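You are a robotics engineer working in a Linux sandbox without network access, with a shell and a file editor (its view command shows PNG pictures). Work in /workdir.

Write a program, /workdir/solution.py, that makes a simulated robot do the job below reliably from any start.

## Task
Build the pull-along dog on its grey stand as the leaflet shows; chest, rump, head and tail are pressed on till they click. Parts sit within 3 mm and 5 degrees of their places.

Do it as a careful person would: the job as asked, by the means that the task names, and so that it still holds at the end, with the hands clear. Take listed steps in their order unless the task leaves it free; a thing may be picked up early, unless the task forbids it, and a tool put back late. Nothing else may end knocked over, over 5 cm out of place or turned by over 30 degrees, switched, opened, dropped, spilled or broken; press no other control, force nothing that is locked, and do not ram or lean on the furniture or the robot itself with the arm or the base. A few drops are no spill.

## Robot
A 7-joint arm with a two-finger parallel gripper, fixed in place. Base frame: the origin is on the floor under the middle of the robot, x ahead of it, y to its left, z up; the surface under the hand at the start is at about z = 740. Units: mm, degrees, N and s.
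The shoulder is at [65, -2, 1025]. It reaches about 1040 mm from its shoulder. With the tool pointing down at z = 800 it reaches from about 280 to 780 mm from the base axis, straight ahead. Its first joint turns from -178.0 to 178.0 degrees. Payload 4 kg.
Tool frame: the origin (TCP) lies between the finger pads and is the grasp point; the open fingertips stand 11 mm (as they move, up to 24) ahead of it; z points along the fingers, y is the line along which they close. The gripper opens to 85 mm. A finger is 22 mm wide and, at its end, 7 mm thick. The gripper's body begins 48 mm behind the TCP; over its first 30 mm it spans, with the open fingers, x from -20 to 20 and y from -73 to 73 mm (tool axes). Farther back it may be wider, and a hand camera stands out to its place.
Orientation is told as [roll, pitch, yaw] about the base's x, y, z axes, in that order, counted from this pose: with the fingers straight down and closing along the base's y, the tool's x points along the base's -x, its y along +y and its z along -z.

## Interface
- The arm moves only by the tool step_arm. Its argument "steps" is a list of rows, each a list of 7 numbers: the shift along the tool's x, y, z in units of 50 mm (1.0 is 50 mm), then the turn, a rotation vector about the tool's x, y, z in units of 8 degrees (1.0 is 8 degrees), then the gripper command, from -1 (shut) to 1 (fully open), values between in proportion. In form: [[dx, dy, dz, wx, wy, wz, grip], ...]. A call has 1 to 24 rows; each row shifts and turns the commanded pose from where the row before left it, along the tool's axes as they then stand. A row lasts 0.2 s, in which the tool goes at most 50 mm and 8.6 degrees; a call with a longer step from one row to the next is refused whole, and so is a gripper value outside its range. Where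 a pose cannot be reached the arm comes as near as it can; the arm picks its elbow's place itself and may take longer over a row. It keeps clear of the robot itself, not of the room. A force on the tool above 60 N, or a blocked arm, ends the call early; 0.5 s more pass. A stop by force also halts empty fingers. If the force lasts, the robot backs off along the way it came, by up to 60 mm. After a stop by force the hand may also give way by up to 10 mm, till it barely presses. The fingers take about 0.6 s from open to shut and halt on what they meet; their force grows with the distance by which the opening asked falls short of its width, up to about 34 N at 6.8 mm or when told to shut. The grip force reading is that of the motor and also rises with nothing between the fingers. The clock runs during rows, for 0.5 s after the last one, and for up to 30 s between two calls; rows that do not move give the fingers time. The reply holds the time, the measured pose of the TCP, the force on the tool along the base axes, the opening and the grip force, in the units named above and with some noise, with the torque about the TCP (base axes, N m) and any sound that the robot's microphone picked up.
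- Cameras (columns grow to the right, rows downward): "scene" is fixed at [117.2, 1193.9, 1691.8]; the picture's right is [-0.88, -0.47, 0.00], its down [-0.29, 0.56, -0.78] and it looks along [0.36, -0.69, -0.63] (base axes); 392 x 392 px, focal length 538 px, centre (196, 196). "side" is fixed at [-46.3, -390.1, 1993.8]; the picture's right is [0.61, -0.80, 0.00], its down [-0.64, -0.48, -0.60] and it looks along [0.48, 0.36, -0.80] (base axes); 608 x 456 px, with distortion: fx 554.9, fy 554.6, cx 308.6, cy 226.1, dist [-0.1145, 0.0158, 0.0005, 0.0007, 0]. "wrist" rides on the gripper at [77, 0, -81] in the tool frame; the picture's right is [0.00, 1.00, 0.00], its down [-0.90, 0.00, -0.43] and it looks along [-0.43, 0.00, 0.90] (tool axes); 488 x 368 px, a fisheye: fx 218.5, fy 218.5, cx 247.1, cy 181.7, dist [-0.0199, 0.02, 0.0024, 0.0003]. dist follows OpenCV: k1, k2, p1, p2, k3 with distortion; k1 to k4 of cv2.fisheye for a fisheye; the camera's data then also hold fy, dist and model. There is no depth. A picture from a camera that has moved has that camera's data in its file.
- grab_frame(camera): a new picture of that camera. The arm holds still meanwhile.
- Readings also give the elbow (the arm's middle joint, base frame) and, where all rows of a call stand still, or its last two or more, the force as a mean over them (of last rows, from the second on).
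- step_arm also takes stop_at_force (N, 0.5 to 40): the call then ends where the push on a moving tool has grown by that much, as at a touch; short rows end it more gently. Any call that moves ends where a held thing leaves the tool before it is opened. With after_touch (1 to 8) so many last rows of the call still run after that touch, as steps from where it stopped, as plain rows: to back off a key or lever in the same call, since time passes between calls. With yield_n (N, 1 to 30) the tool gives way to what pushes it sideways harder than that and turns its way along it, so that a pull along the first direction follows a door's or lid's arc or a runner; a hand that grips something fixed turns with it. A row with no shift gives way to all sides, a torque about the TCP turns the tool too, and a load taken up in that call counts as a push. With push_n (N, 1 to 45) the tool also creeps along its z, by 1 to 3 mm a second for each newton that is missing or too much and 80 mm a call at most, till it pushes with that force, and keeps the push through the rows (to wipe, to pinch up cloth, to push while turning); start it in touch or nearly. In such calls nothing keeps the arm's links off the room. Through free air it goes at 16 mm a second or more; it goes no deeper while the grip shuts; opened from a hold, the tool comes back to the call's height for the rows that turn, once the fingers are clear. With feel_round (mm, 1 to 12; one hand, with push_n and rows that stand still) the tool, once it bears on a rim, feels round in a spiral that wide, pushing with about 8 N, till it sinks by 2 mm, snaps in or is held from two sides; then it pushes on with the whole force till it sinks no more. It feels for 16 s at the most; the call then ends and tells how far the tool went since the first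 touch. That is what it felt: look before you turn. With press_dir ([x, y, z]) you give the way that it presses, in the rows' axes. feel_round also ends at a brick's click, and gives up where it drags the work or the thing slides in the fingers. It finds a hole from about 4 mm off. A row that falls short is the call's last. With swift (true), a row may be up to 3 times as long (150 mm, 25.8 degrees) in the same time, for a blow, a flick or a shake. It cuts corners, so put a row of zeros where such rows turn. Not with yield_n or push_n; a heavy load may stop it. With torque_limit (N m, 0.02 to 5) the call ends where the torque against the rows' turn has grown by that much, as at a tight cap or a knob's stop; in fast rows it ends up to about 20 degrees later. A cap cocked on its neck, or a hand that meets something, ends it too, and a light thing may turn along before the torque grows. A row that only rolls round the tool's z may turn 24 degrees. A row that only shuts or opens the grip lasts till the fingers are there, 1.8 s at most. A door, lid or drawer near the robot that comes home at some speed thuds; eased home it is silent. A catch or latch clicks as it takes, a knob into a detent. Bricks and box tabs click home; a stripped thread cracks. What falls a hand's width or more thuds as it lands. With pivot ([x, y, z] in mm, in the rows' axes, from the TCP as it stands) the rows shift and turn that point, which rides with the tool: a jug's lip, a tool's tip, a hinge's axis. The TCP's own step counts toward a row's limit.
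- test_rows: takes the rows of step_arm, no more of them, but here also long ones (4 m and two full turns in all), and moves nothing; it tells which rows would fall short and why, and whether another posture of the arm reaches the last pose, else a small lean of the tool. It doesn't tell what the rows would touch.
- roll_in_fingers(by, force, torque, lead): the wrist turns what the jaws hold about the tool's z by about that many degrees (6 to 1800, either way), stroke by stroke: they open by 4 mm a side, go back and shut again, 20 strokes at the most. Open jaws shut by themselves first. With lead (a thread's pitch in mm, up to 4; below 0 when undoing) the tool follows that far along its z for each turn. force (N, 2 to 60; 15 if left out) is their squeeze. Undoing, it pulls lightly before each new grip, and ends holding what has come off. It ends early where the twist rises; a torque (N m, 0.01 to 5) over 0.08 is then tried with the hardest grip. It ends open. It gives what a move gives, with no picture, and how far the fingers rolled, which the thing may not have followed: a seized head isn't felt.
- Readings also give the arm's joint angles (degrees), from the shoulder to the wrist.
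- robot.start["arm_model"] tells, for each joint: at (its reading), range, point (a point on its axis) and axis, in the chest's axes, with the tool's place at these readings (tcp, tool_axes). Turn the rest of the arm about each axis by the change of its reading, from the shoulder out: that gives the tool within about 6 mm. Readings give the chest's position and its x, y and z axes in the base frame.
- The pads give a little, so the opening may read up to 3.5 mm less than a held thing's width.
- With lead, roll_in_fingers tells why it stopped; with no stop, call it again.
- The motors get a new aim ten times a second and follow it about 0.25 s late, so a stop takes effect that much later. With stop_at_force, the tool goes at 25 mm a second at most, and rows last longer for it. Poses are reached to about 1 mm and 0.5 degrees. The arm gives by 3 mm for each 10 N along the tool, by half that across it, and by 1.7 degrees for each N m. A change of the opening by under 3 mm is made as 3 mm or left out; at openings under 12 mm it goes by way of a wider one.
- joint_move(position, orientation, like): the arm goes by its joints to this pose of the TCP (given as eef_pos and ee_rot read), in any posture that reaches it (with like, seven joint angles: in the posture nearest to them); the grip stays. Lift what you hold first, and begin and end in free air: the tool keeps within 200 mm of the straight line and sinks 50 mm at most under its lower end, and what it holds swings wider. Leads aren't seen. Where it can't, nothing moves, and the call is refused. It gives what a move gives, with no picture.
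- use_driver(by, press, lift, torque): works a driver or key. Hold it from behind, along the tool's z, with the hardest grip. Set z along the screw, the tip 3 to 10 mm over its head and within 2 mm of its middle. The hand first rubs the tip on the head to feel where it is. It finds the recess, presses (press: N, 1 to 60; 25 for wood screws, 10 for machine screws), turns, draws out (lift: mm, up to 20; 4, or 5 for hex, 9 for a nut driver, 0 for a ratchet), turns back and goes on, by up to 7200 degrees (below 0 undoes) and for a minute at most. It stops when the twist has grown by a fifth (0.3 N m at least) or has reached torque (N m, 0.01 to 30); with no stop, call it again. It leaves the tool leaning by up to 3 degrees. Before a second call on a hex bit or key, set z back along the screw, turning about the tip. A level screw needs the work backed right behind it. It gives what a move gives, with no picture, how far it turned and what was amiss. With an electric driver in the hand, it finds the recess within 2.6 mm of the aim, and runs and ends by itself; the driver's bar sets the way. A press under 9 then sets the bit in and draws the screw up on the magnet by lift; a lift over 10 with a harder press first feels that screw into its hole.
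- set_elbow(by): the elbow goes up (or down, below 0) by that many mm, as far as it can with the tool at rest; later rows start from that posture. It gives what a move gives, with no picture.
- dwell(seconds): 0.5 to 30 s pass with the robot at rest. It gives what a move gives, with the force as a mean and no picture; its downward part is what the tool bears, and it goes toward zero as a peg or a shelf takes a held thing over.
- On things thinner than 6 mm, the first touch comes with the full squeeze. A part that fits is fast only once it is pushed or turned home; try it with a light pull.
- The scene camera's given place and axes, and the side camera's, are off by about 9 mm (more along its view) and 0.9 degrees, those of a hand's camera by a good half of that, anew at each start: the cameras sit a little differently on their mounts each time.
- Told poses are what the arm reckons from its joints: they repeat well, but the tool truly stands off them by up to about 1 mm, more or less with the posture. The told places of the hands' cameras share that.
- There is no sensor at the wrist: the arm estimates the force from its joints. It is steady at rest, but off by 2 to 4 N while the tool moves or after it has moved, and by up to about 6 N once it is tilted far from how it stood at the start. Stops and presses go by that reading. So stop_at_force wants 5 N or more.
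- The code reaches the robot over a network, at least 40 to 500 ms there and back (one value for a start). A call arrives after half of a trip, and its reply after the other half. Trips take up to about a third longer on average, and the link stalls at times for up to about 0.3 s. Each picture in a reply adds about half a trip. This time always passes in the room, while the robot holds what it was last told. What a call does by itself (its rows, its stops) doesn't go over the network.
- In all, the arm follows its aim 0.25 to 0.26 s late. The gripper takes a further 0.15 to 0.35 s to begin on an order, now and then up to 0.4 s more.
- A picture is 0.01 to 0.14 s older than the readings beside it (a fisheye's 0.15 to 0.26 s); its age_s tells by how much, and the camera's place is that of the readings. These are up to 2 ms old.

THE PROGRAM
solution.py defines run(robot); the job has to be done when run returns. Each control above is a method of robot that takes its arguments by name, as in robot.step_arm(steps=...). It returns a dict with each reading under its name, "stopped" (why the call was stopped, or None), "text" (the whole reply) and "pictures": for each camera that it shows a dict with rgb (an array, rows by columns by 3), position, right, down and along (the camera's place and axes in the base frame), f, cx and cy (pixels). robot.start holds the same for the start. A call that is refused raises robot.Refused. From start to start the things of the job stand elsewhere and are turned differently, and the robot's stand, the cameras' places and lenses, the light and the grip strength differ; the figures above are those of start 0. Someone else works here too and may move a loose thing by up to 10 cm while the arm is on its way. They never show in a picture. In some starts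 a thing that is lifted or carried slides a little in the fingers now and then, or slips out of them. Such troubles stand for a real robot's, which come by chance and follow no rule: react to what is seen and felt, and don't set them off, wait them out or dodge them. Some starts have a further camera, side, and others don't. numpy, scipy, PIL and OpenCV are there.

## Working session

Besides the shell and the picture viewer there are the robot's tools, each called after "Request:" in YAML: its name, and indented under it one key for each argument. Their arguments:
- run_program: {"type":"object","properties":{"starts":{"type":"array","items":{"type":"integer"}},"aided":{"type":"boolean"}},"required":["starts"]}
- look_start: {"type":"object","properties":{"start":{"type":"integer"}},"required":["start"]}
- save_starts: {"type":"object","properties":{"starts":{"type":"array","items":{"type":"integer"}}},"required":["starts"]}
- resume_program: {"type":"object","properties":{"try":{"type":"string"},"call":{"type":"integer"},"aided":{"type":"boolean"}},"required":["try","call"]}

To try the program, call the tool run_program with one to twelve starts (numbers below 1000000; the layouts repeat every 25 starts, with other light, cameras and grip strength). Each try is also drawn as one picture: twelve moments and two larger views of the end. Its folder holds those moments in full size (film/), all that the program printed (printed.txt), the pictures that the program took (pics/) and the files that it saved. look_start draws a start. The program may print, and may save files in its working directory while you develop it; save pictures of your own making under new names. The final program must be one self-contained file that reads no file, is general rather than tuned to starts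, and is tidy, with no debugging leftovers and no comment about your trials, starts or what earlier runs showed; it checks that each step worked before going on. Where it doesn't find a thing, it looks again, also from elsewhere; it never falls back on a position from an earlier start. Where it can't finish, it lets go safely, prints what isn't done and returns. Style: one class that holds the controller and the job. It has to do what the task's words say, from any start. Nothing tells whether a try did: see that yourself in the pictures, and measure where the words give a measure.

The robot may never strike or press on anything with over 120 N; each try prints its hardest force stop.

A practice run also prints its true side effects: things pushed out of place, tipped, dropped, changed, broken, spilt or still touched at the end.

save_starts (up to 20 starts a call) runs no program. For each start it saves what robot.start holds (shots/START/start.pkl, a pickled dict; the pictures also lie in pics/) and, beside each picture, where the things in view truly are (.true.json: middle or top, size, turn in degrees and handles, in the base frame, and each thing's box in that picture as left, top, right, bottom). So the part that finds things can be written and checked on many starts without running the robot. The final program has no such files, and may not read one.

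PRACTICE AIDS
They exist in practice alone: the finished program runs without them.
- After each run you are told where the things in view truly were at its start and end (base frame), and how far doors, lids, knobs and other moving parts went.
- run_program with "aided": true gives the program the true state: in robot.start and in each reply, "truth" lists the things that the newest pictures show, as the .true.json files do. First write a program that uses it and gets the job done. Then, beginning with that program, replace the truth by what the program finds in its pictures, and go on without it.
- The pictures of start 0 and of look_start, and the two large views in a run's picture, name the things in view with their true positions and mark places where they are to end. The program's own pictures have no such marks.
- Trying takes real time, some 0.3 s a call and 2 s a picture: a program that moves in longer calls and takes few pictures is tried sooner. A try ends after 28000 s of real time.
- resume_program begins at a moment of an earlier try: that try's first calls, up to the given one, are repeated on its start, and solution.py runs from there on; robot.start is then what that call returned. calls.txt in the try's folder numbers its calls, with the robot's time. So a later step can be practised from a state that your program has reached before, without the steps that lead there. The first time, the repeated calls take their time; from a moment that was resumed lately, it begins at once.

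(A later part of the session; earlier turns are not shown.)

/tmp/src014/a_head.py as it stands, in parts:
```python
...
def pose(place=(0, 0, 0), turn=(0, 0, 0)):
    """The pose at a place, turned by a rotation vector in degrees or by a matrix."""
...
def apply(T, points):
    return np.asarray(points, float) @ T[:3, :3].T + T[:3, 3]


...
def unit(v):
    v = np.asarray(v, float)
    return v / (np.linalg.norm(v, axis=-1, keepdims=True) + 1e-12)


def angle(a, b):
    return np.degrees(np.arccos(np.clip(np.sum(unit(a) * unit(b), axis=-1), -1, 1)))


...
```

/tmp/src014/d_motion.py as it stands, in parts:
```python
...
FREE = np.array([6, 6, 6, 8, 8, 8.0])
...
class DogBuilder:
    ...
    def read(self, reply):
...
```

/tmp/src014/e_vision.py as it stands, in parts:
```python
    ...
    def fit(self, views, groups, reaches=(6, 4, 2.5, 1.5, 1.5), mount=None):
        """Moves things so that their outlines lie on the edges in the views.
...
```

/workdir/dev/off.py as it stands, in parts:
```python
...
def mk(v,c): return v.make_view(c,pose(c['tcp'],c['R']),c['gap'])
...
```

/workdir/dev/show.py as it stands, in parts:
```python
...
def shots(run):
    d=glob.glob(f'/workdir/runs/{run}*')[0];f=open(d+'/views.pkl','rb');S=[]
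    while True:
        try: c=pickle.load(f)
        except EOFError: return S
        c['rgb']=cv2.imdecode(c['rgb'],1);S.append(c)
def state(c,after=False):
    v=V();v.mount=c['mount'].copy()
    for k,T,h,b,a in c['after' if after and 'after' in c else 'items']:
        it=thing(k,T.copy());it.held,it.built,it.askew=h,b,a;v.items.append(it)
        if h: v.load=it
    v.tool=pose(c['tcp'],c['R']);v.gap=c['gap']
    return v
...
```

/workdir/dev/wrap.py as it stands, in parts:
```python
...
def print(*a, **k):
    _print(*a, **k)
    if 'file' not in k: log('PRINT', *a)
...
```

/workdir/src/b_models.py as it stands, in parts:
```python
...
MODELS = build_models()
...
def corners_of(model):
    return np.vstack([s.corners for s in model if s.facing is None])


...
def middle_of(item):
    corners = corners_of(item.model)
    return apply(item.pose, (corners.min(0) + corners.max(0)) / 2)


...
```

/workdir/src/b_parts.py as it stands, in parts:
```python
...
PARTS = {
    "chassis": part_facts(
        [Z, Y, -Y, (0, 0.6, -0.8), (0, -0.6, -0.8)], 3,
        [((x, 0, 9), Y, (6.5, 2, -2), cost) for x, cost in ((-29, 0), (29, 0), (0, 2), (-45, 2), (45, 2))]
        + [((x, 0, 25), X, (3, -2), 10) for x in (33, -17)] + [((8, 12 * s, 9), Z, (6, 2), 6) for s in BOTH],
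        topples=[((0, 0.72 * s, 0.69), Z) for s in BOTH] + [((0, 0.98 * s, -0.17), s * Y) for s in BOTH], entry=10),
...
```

View /workdir/dev/m.png

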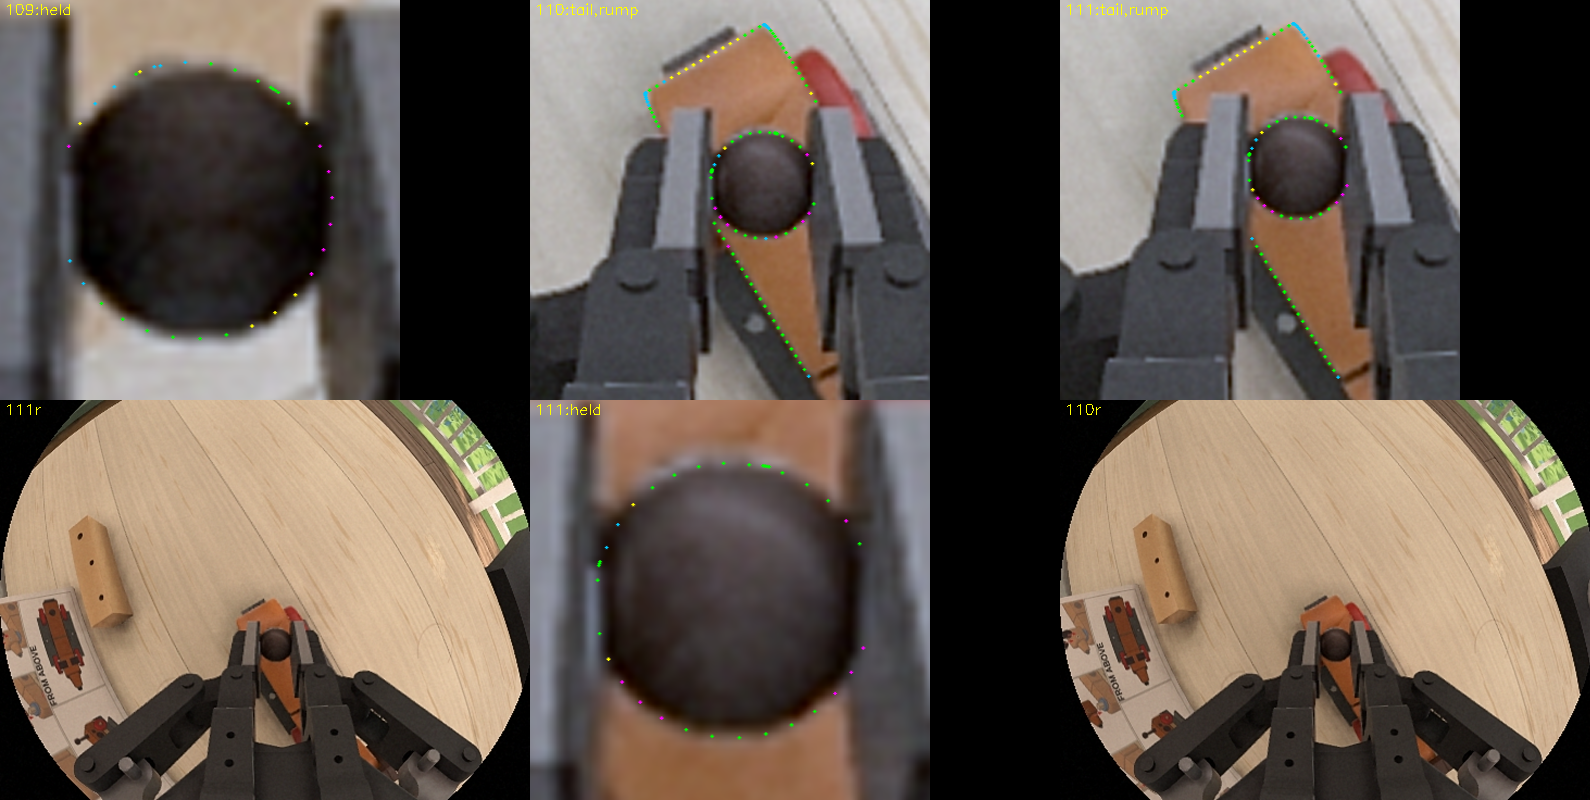

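```bash
cd /workdir; sed -n '/ear did not/q;p' runs/015_start114/log.txt | tail -n 78 | grep -v "shot\|held\|proud" | cut -c1-210; python dev/show.py 015_start114 114:ear:70 115:held:110 116:held:110 69:held:110 70:held:110 68:ear:70
```

```text
[307 518s]     step_arm7 {'stop_at_force': 7} p=[598.3, 113.1, 880.0] F=[1.0, 2.7, -0.1] gap=40.0 gf=45.2 stopped in row 7: TOUCH
[308 519s]     step_arm5 {'push_n': 18, 'press_dir': [0.01, -0.01, 1.0]} p=[598.8, 113.1, 874.7] F=[-2.2, 3.2, 14.2] gap=40.0 gf=45.1 heard: snap
[309 521s]     step_arm5 {'push_n': 25, 'press_dir': [0.01, -0.01, 1.0]} p=[599.3, 113.2, 874.5] F=[-4.9, 2.5, 24.0] gap=40.0 gf=44.6 
[314 528s] mount_part
[314 528s]   plan ear@[417.2 -81.1 746.1] e=0.60 a=0.96 w19 tip[0 2 3] tilt 47>15 final=True 
[319 537s]   reidentify [v] ear@[417.8 -81.8 745.8] e=0.74 a=0.78 -> ear@[422.6 -93.2 750.8] e=0.62 a=0.85 0.5s
[319 537s]   plan ear@[422.6 -93.2 750.8] e=0.62 a=0.85 w17 tip[0 4 2] tilt 45>60 final=False 
[324 544s]   reidentify [v] ear@[422.2 -89.8 750.9] e=0.70 a=0.82 -> ear@[422.2 -89.8 750.9] e=0.70 a=0.82 0.3s
[324 544s] take ear@[422.2 -89.8 750.9] e=0.70 a=0.82 T[  0 -13  19] 17.40
[328 551s] PRINT Setback: the ear is not rightly between the fingers
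[328 551s] recover
[332 558s] mount_part
[332 558s] check_dog
[345 579s]   plan ear@[422.2 -89.8 750.9] e=0.70 a=0.82 w17 tip[0 4 2] tilt 45>60 final=False 
[352 597s]   reidentify [v] ear@[425.4 -88.9 750.9] e=0.52 a=0.78 -> ear@[425.4 -88.9 750.9] e=0.52 a=0.78 0.3s
[352 597s] inspect ear@[425.4 -88.9 750.9] e=0.52 a=0.78
[365 618s]   reidentify [v v v] ear@[424.  -84.8 751. ] e=0.52 a=0.78 -> ear@[421.  -80.  745.8] e=0.57 a=0.85 3.6s
[365 618s]   plan ear@[421.  -80.  745.8] e=0.57 a=0.85 w19 tip[0 2 3] tilt 47>15 final=True 
[372 638s]   reidentify [v v v v] ear@[421.2 -79.7 745.3] e=0.60 a=0.86 -> ear@[421.2 -79.7 745.3] e=0.60 a=0.86 0.8s
[372 638s] take ear@[421.2 -79.7 745.3] e=0.60 a=0.86 T[ 0  8 26] 19.15
[379 649s] insert 7 T[0 0 0]
[388 666s]     step_arm7 {'stop_at_force': 7} p=[580.8, 108.0, 926.0] F=[-0.2, 0.5, 2.4] gap=19.2 gf=44.6 stopped in row 5: TOUCH
[390 673s]     step_arm5 {'push_n': 12, 'press_dir': [-0.28, -0.0, 0.96]} p=[580.3, 105.7, 916.8] F=[-4.0, 1.6, 12.6] gap=18.9 gf=44.4 
[399 682s]     step_arm7 {'stop_at_force': 7} p=[579.0, 106.5, 916.8] F=[0.1, 0.1, 1.4] gap=18.9 gf=45.3 stopped in row 7: TOUCH
[400 684s]     step_arm5 {'push_n': 12, 'press_dir': [-0.28, -0.01, 0.96]} p=[579.3, 106.9, 916.3] F=[-2.4, -1.4, 11.4] gap=18.9 gf=45.0 
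[409 693s]     step_arm7 {'stop_at_force': 7} p=[579.4, 107.1, 916.3] F=[0.1, 0.3, 1.0] gap=18.9 gf=44.9 stopped in row 7: TOUCH
[410 694s]     step_arm5 {'push_n': 12, 'press_dir': [-0.28, -0.01, 0.96]} p=[579.7, 107.1, 915.9] F=[-2.9, -2.0, 10.8] gap=18.9 gf=44.7 
```

View /workdir/dev/m.png

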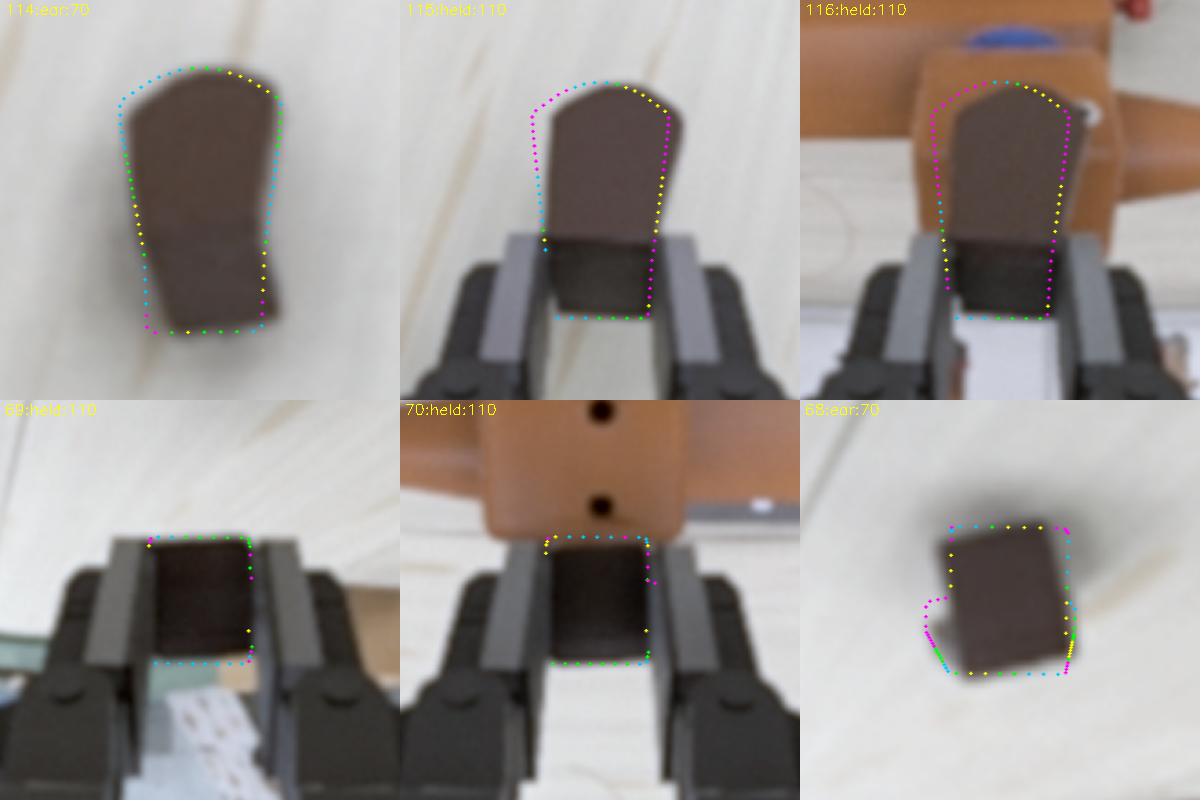

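```bash
cd /workdir; cat > dev/t10.py <<'E'
exec(open('/workdir/dev/show.py').read().split("if __name__")[0])
for run in ('015_start114','015_start115','015_start119','015_start109','014_start108','014_start103'):
    S=shots(run);seen={}
    for k,c in enumerate(S):
        for t in c['truth'] or []:
            if 'ear' in t['name'] and t['centre'][2]<775: seen.setdefault((tuple(t['centre']),t['tilt'],t['yaw'],tuple(t['foot_top_z'])),[]).append(k)
    print(run)
    for key,v in seen.items():
        if len(v)>1: print('  ',key,v[0],v[-1])
E
python dev/t10.py; grep -h -B1 -A4 "take ear" runs/015*/log.txt | grep -h "take ear\|held" | head -0; grep -h "gap=1[6-9]\|gap=2[0-2]" runs/015*/log.txt | grep TOUCH | cut -c1-150 | head -20
```

```text
015_start114
   ((740.0, -262.0, 746.0), 62, 174.0, (726.0, 766.0)) 0 120
   ((553.0, 8.0, 747.0), 74, 154.0, (730.0, 764.0)) 0 8
   ((418.0, -81.0, 746.0), 62, 20.0, (726.0, 766.0)) 11 60
   ((420.0, -81.0, 746.0), 64, 21.0, (723.0, 768.0)) 61 68
   ((449.0, 238.0, 746.0), 64, -67.0, (723.0, 768.0)) 80 87
   ((442.0, 233.0, 746.0), 64, 160.0, (723.0, 768.0)) 90 94
   ((442.0, 235.0, 746.0), 64, 20.0, (723.0, 768.0)) 97 107
   ((443.0, 236.0, 746.0), 64, 20.0, (723.0, 768.0)) 110 114
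015_start115
   ((681.0, 23.0, 767.0), 7, 27.0, (744.0, 790.0)) 0 14
   ((756.0, -156.0, 746.0), 62, -23.0, (726.0, 766.0)) 0 68
   ((456.0, 128.0, 746.0), 64, -140.0, (723.0, 768.0)) 17 62
015_start119
   ((626.0, -506.0, 746.0), 62, -71.0, (726.0, 766.0)) 0 56
   ((584.0, -263.0, 768.0), 1, -82.0, (746.0, 790.0)) 0 11
   ((337.0, -402.0, 746.0), 62, 60.0, (726.0, 766.0)) 14 99
   ((558.0, -356.0, 762.0), 180, -154.0, (740.0, 784.0)) 61 69
   ((462.0, -317.0, 746.0), 64, 50.0, (723.0, 768.0)) 74 86
   ((389.0, -275.0, 746.0), 64, 119.0, (723.0, 768.0)) 89 93
015_start109
   ((751.0, -184.0, 746.0), 64, -101.0, (723.0, 768.0)) 0 73
   ((700.0, -178.0, 746.0), 62, -117.0, (726.0, 766.0)) 0 57
   ((500.0, -152.0, 746.0), 64, 140.0, (723.0, 768.0)) 60 64
   ((725.0, 159.0, 752.0), 98, 65.0, (736.0, 768.0)) 78 86
   ((437.0, 277.0, 746.0), 64, 56.0, (723.0, 768.0)) 89 90
   ((276.0, 559.0, 751.0), 90, 5.0, (740.0, 762.0)) 92 104
014_start108
   ((548.0, 18.0, 746.0), 62, 141.0, (726.0, 766.0)) 0 60
   ((622.0, -413.0, 746.0), 62, 133.0, (726.0, 766.0)) 0 66
014_start103
   ((507.0, -57.0, 746.0), 62, 85.0, (726.0, 766.0)) 0 56
   ((664.0, 68.0, 746.0), 62, -175.0, (726.0, 766.0)) 0 50
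   ((491.0, -95.0, 746.0), 64, 40.0, (723.0, 768.0)) 59 63
[393 646s]     step_arm7 {'stop_at_force': 7} p=[582.7, 158.9, 920.7] F=[-2.0, 0.3, 1.1] gap=19.5 gf=32.3 stopped in row 7: TOUCH
[502 833s]     step_arm3 {'stop_at_force': 6} p=[439.9, 252.6, 792.6] F=[-2.2, -0.6, 1.6] gap=21.8 gf=32.5 stopped in row 3: TOUCH
[640 1083s]     step_arm6 {'stop_at_force': 7} p=[603.2, 30.6, 905.9] F=[0.0, -0.2, 0.1] gap=17.6 gf=32.9 stopped in row 6: TOUCH
[388 666s]     step_arm7 {'stop_at_force': 7} p=[580.8, 108.0, 926.0] F=[-0.2, 0.5, 2.4] gap=19.2 gf=44.6 stopped in row 5: TOUCH
[399 682s]     step_arm7 {'stop_at_force': 7} p=[579.0, 106.5, 916.8] F=[0.1, 0.1, 1.4] gap=18.9 gf=45.3 stopped in row 7: TOUCH
[409 693s]     step_arm7 {'stop_at_force': 7} p=[579.4, 107.1, 916.3] F=[0.1, 0.3, 1.0] gap=18.9 gf=44.9 stopped in row 7: TOUCH
[421 709s]     step_arm3 {'stop_at_force': 6} p=[447.9, 237.5, 802.2] F=[0.1, -0.5, 2.2] gap=18.9 gf=45.0 stopped in row 3: TOUCH
[638 1103s]     step_arm6 {'stop_at_force': 7} p=[580.6, 109.5, 923.8] F=[-1.3, 1.0, 3.5] gap=19.2 gf=45.0 stopped in row 5: TOUCH
[718 1241s]     step_arm6 {'stop_at_force': 7} p=[602.6, -21.0, 905.6] F=[0.2, 0.8, 1.8] gap=17.6 gf=44.4 stopped in row 6: TOUCH
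[455 879s]     step_arm6 {'stop_at_force': 7} p=[651.1, -28.5, 903.5] F=[0.2, -1.3, 0.0] gap=18.1 gf=25.6 stopped in row 6: TOUCH
[578 1094s]     step_arm7 {'stop_at_force': 7} p=[612.9, -141.4, 911.7] F=[0.2, 2.5, -0.6] gap=18.4 gf=32.7 stopped in row 7: TOUCH
[606 1140s]     step_arm6 {'stop_at_force': 7} p=[604.1, -264.4, 903.4] F=[0.0, 1.3, 0.3] gap=17.7 gf=33.2 stopped in row 6: TOUCH
```

```bash
cd /workdir; cat > dev/t11.py <<'E'
exec(open('/workdir/dev/show.py').read().split("if __name__")[0])
from scipy.spatial import Delaunay
rng=np.random.default_rng(0)
for kind in PARTS:
    m=[s for s in MODELS[kind] if s.facing is None];C=corners_of(m);P=rng.uniform(C.min(0),C.max(0),(200000,3))
    ins=np.any([(P@s.planes[:,:3].T+s.planes[:,3]).max(1)<0 for s in m],axis=0);com=P[ins].mean(0)
    H=ConvexHull(C);out=[]
    for e in np.unique(H.equations.round(3),axis=0):
        F=C[np.abs(C@e[:3]+e[3])<0.15];a=unit(np.cross(e[:3],[.3,.5,.8]));B=np.c_[a,np.cross(e[:3],a)]
        try: h=ConvexHull(F@B)
        except Exception: continue
        marg=-(h.equations[:,:2]@(com@B)+h.equations[:,2]).max();ht=-(com@e[:3]+e[3])
        if marg>0.3: out.append((-e[:3],np.degrees(np.arctan(marg/ht)),ht))
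    print(kind,com.round(1))
    last=[]
    for u,a,h in out:
        if kind in('wheels','collar','tail') and len(last)>3 or any(angle(u,l)<4 for l in last): continue
        last.append(u);print('   ',u.round(3),f'tip {a:.0f} h {h:.1f}',' nearest rest',round(angle(PARTS[kind].rests,u).min()))
for run,ks in (('015_start114',(65,66,67,68)),('015_start114',(110,111,112,113,114))):
    S=shots(run);v=state(S[ks[-1]],True);views=[mk(v,S[k]) for k in ks]
    e=min([i for i in v.items if i.kind=='ear' and not i.held] or [None],key=lambda i:np.linalg.norm(middle_of(i)-S[ks[-1]]['tcp']))
    for _ in range(4): r=v.fit(views,[([e],FREE)])
    print(r,e.pose[2,:3],apply(e.pose,corners_of(e.model))[:,2].min(),middle_of(e))
E
python dev/t11.py
```

```text
chassis [ 0.8 -0.1  9.3]
    [1. 0. 0.] tip 5 h 95.8  nearest rest 90
    [-0.  1. -0.] tip 24 h 19.9  nearest rest 0
    [-0.   0.6 -0.8] tip 26 h 18.9  nearest rest 0
    [-0. -0.  1.] tip 65 h 9.3  nearest rest 0
    [ 0. -0. -1.] tip 11 h 20.7  nearest rest 37
    [ 0.  -0.6 -0.8] tip 26 h 19.0  nearest rest 0
    [-0. -1.  0.] tip 23 h 20.1  nearest rest 0
wheels [0.  0.2 0. ]
    [0.99 0.   0.13] tip 7 h 21.9  nearest rest 82
    [ 0.99  0.   -0.13] tip 7 h 21.9  nearest rest 90
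    [0.92 0.   0.38] tip 7 h 21.9  nearest rest 67
    [ 0.92  0.   -0.38] tip 7 h 21.8  nearest rest 90
chest [ 0.3  0.  22.9]
    [1. 0. 0.] tip 23 h 47.3  nearest rest 0
    [ 0.4   0.   -0.92] tip 18 h 38.1  nearest rest 11
    [-0.  1. -0.] tip 46 h 20.0  nearest rest 0
    [0. 0. 1.] tip 41 h 22.9  nearest rest 0
    [-0. -1.  0.] tip 47 h 20.0  nearest rest 0
    [-0.86 -0.   -0.51] tip 11 h 46.8  nearest rest 30
    [-1.  0.  0.] tip 12 h 46.7  nearest rest 0
rump [ 1.   0.  21.6]
    [1. 0. 0.] tip 3 h 48.0  nearest rest 0
    [ 0.99 -0.   -0.13] tip 2 h 47.9  nearest rest 8
    [-0.  1.  0.] tip 47 h 20.0  nearest rest 0
    [0. 0. 1.] tip 43 h 21.6  nearest rest 0
    [-0. -0. -1.] tip 42 h 22.4  nearest rest 0
    [ 0. -1.  0.] tip 47 h 20.0  nearest rest 0
    [-1. -0. -0.] tip 23 h 46.0  nearest rest 0
collar [ 0. -0.  5.]
    [0.99 0.13 0.  ] tip 7 h 18.8  nearest rest 8
    [ 0.99 -0.13  0.  ] tip 7 h 18.8  nearest rest 8
    [0.92 0.38 0.  ] tip 7 h 18.8  nearest rest 23
    [ 0.92 -0.38 -0.  ] tip 7 h 18.9  nearest rest 23
head [ 6.2  0.  20.3]
    [ 1. -0. -0.] tip 27 h 29.2  nearest rest 0
    [-0.  1.  0.] tip 30 h 20.0  nearest rest 0
    [-0.    0.71  0.71] tip 2 h 26.3  nearest rest 45
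    [ 0. -0.  1.] tip 30 h 20.3  nearest rest 0
    [-0. -0. -1.] tip 28 h 21.7  nearest rest 0
    [ 0.   -0.71  0.71] tip 2 h 26.2  nearest rest 45
    [-0. -1. -0.] tip 31 h 20.0  nearest rest 0
    [-1. -0.  0.] tip 1 h 57.8  nearest rest 90
ear [ 0.   9.5 -8.4]
    [ 0.99  0.01 -0.13] tip 31 h 10.8  nearest rest 15
    [0.36 0.83 0.42] tip 11 h 12.1  nearest rest 21
    [0.   0.98 0.21] tip 2 h 12.9  nearest rest 16
    [ 0.  0. -1.] tip 22 h 15.9  nearest rest 0
    [-0. -1.  0.] tip 60 h 6.4  nearest rest 0
    [-0.36  0.83  0.42] tip 11 h 12.0  nearest rest 21
    [-0.99  0.01 -0.13] tip 31 h 10.8  nearest rest 15
tail [-0.  -0.  28.5]
    [0.98 0.2  0.04] tip 11 h 8.1  nearest rest 12
    [ 0.98 -0.2   0.04] tip 11 h 8.1  nearest rest 12
    [0.83 0.56 0.04] tip 11 h 8.1  nearest rest 34
    [ 0.83 -0.56  0.04] tip 11 h 8.1  nearest rest 34
[0.8216640815270924] [0.25 0.86 0.45] 739.164655536936 [419.87 -80.57 745.14]
[0.8305190447499109] [0.21 0.87 0.45] 738.9268888014902 [444.13 236.11 744.95]
```

```bash
cd /workdir; for r in 015_start109 015_start119 014_start109 014_start108; do echo $r; grep -v "shot\|reidentify" runs/$r/log.txt | grep -B6 -m2 "PRINT.*left the tool" | cut -c1-200; done
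```

```text
015_start109
[418 687s]    held [-0.4  0.1 -0.2] [-0.   0.9  0.1] 0.39 ERR [-1.8 -3.  -0.8] tilt 64
[423 694s]   plan ear@[ 445.2 -278.2  746.1] e=0.64 a=0.87 w19 tip[0 2 3] tilt 62>0 final=True 
[429 707s] take ear@[ 444.9 -277.8  746.1] e=0.57 a=0.82 T[ 0  2 27] 18.53
[436 717s]    held [1.6 0.  0.1] [ 0.1 -0.7  0. ] 0.32 ERR [ 1.2  1.8 -0.9] tilt 63
[436 717s] insert 8 T[0 0 0]
[439 726s]     step_arm1 {} p=[616.5, 156.7, 941.2] F=[0.4, -0.5, 2.1] gap=0.0 gf=25.6 heard: thud | stopped in row 1: the held thing left the tool; the commanded pose is now the measured one
[439 726s] PRINT Setback: a move was stopped: stopped in row 1: the held thing left the tool; the commanded pose is now the measured one
--
[505 838s]   plan ear@[450.  270.4 746.1] e=0.81 a=0.77 w19 tip[0 2 3] tilt 47>15 final=True 
[514 863s]   plan ear@[436.  274.5 746. ] e=0.60 a=0.87 w19 tip[0 2 3] tilt 47>15 final=True 
[519 871s] take ear@[436.3 274.4 746. ] e=0.60 a=0.87 T[ 0  8 26] 19.15
[526 880s]    held [ 2.  -0.3 -0.1] [ 0.1 -0.5 -0.1] 0.44 ERR [ 1.   1.3 -1.3] tilt 62
[526 880s] insert 8 T[0 0 0]
[527 884s]     step_arm22 {} p=[458.4, 277.3, 991.1] F=[-0.3, -1.3, -0.4] gap=0.0 gf=24.8 heard: thud | stopped in row 12: the held thing left the tool; the commanded pose is now the measured one
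[527 884s] PRINT Setback: a move was stopped: stopped in row 12: the held thing left the tool; the commanded pose is now the measured one
015_start119
[311 582s]    held [-0.2 -0.  -0.7] [-0.  -0.9  0.1] 0.77 ERR [ 0.5 -0.4 -0.5] tilt 61
[316 590s]   plan ear@[ 490.6 -426.4  746.1] e=0.94 a=0.93 w19 tip[0 2 3] tilt 47>15 final=True 
[323 608s] take ear@[ 487.1 -428.   745.6] e=0.86 a=0.85 T[ 0  8 26] 19.15
[330 619s]    held [ 0.2 -0.1  0.3] [-0.  -0.1 -0.1] 0.63 ERR [ 2.3 -1.  -2.3] tilt 62
[330 619s] insert 7 T[0 0 0]
[331 625s]     step_arm22 {} p=[518.3, -289.1, 964.1] F=[0.8, 1.5, -1.8] gap=0.0 gf=26.4 heard: thud | stopped in row 21: the held thing left the tool; the commanded pose is now the measured one
[331 625s] PRINT Setback: a move was stopped: stopped in row 21: the held thing left the tool; the commanded pose is now the measured one
--
[387 728s]    held [-0.2  0.2 -0.1] [-0.  -0.1  0. ] 0.81 ERR [ 0.3  0.2 -0.4] tilt 180
[392 736s]   plan ear@[ 490.6 -426.4  761.8] e=0.95 a=0.86 w26 tip[  0  10 -23] tilt 60>45 final=False 
[399 754s] take ear@[ 491.6 -426.5  761.7] e=0.97 a=0.86 T[  0  30 -35] 26.30
[406 765s]    held [-0.3 -0.2 -0.1] [ 0.1 -0.7  0.1] 0.89 ERR [-0.3  0.6  1.2] tilt 180
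[406 765s] put_down v
[407 772s]     step_arm22 {} p=[424.9, -328.7, 823.7] F=[-0.3, 0.7, -1.5] gap=0.0 gf=26.3 stopped in row 22: the held thing left the tool; the commanded pose is now the measured one
[407 772s] PRINT Setback: a move was stopped: stopped in row 22: the held thing left the tool; the commanded pose is now the measured one
014_start109
[382 613s]   review gone tail@[ 611.  -367.8  810.5] e=0.83 a=0.64 new missing ['tail']
[382 613s]   plan ear@[ 751.6 -182.6  745.9] e=0.62 a=0.85 w20 tip[ 0 -1  3] tilt 13>13 final=False
[387 619s] take ear@[ 751.4 -182.4  745.9] e=0.62 a=0.87 T[ 0 23 10] 20.40
[394 629s]    held [-0.7  0.  -0.2] [-0.   0.5  0. ] 0.23
[394 629s] put_down T[ 440 -264  748]
[396 636s]     step_arm7 {} p=[449.0, -266.3, 862.6] F=[-1.2, -1.0, 2.2] gap=0.0 gf=25.3 stopped in row 7: the held thing left the tool; the commanded pose is now the measured one
[396 636s] PRINT The ear: a move was stopped: stopped in row 7: the held thing left the tool; the commanded pose is now the measured one
014_start108
[139 205s]    held [-0.   0.7 -0.4] [-0.1  0.  -0.1] 0.7
[144 211s]   plan chest@[ 396.2 -344.4  760. ] e=0.75 a=0.95 w14 tip[20  5 57] tilt 45>45 final=False
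[150 223s] take chest@[ 399.8 -343.2  759.6] e=0.83 a=0.86 T[ 20 -12  74] 13.80
[157 233s]    held [-0.9 -0.1 -0.9] [ 0.1 -0.9  0.4] 0.89
[157 233s] put_down T[ 396 -344  740]
[158 235s]     step_arm22 {} p=[378.9, -333.6, 844.3] F=[-0.8, -1.6, -0.6] gap=0.0 gf=17.3 stopped in row 8: the held thing left the tool; the commanded pose is now the measured one
[158 235s] PRINT The chest: a move was stopped: stopped in row 8: the held thing left the tool; the commanded pose is now the measured one
```

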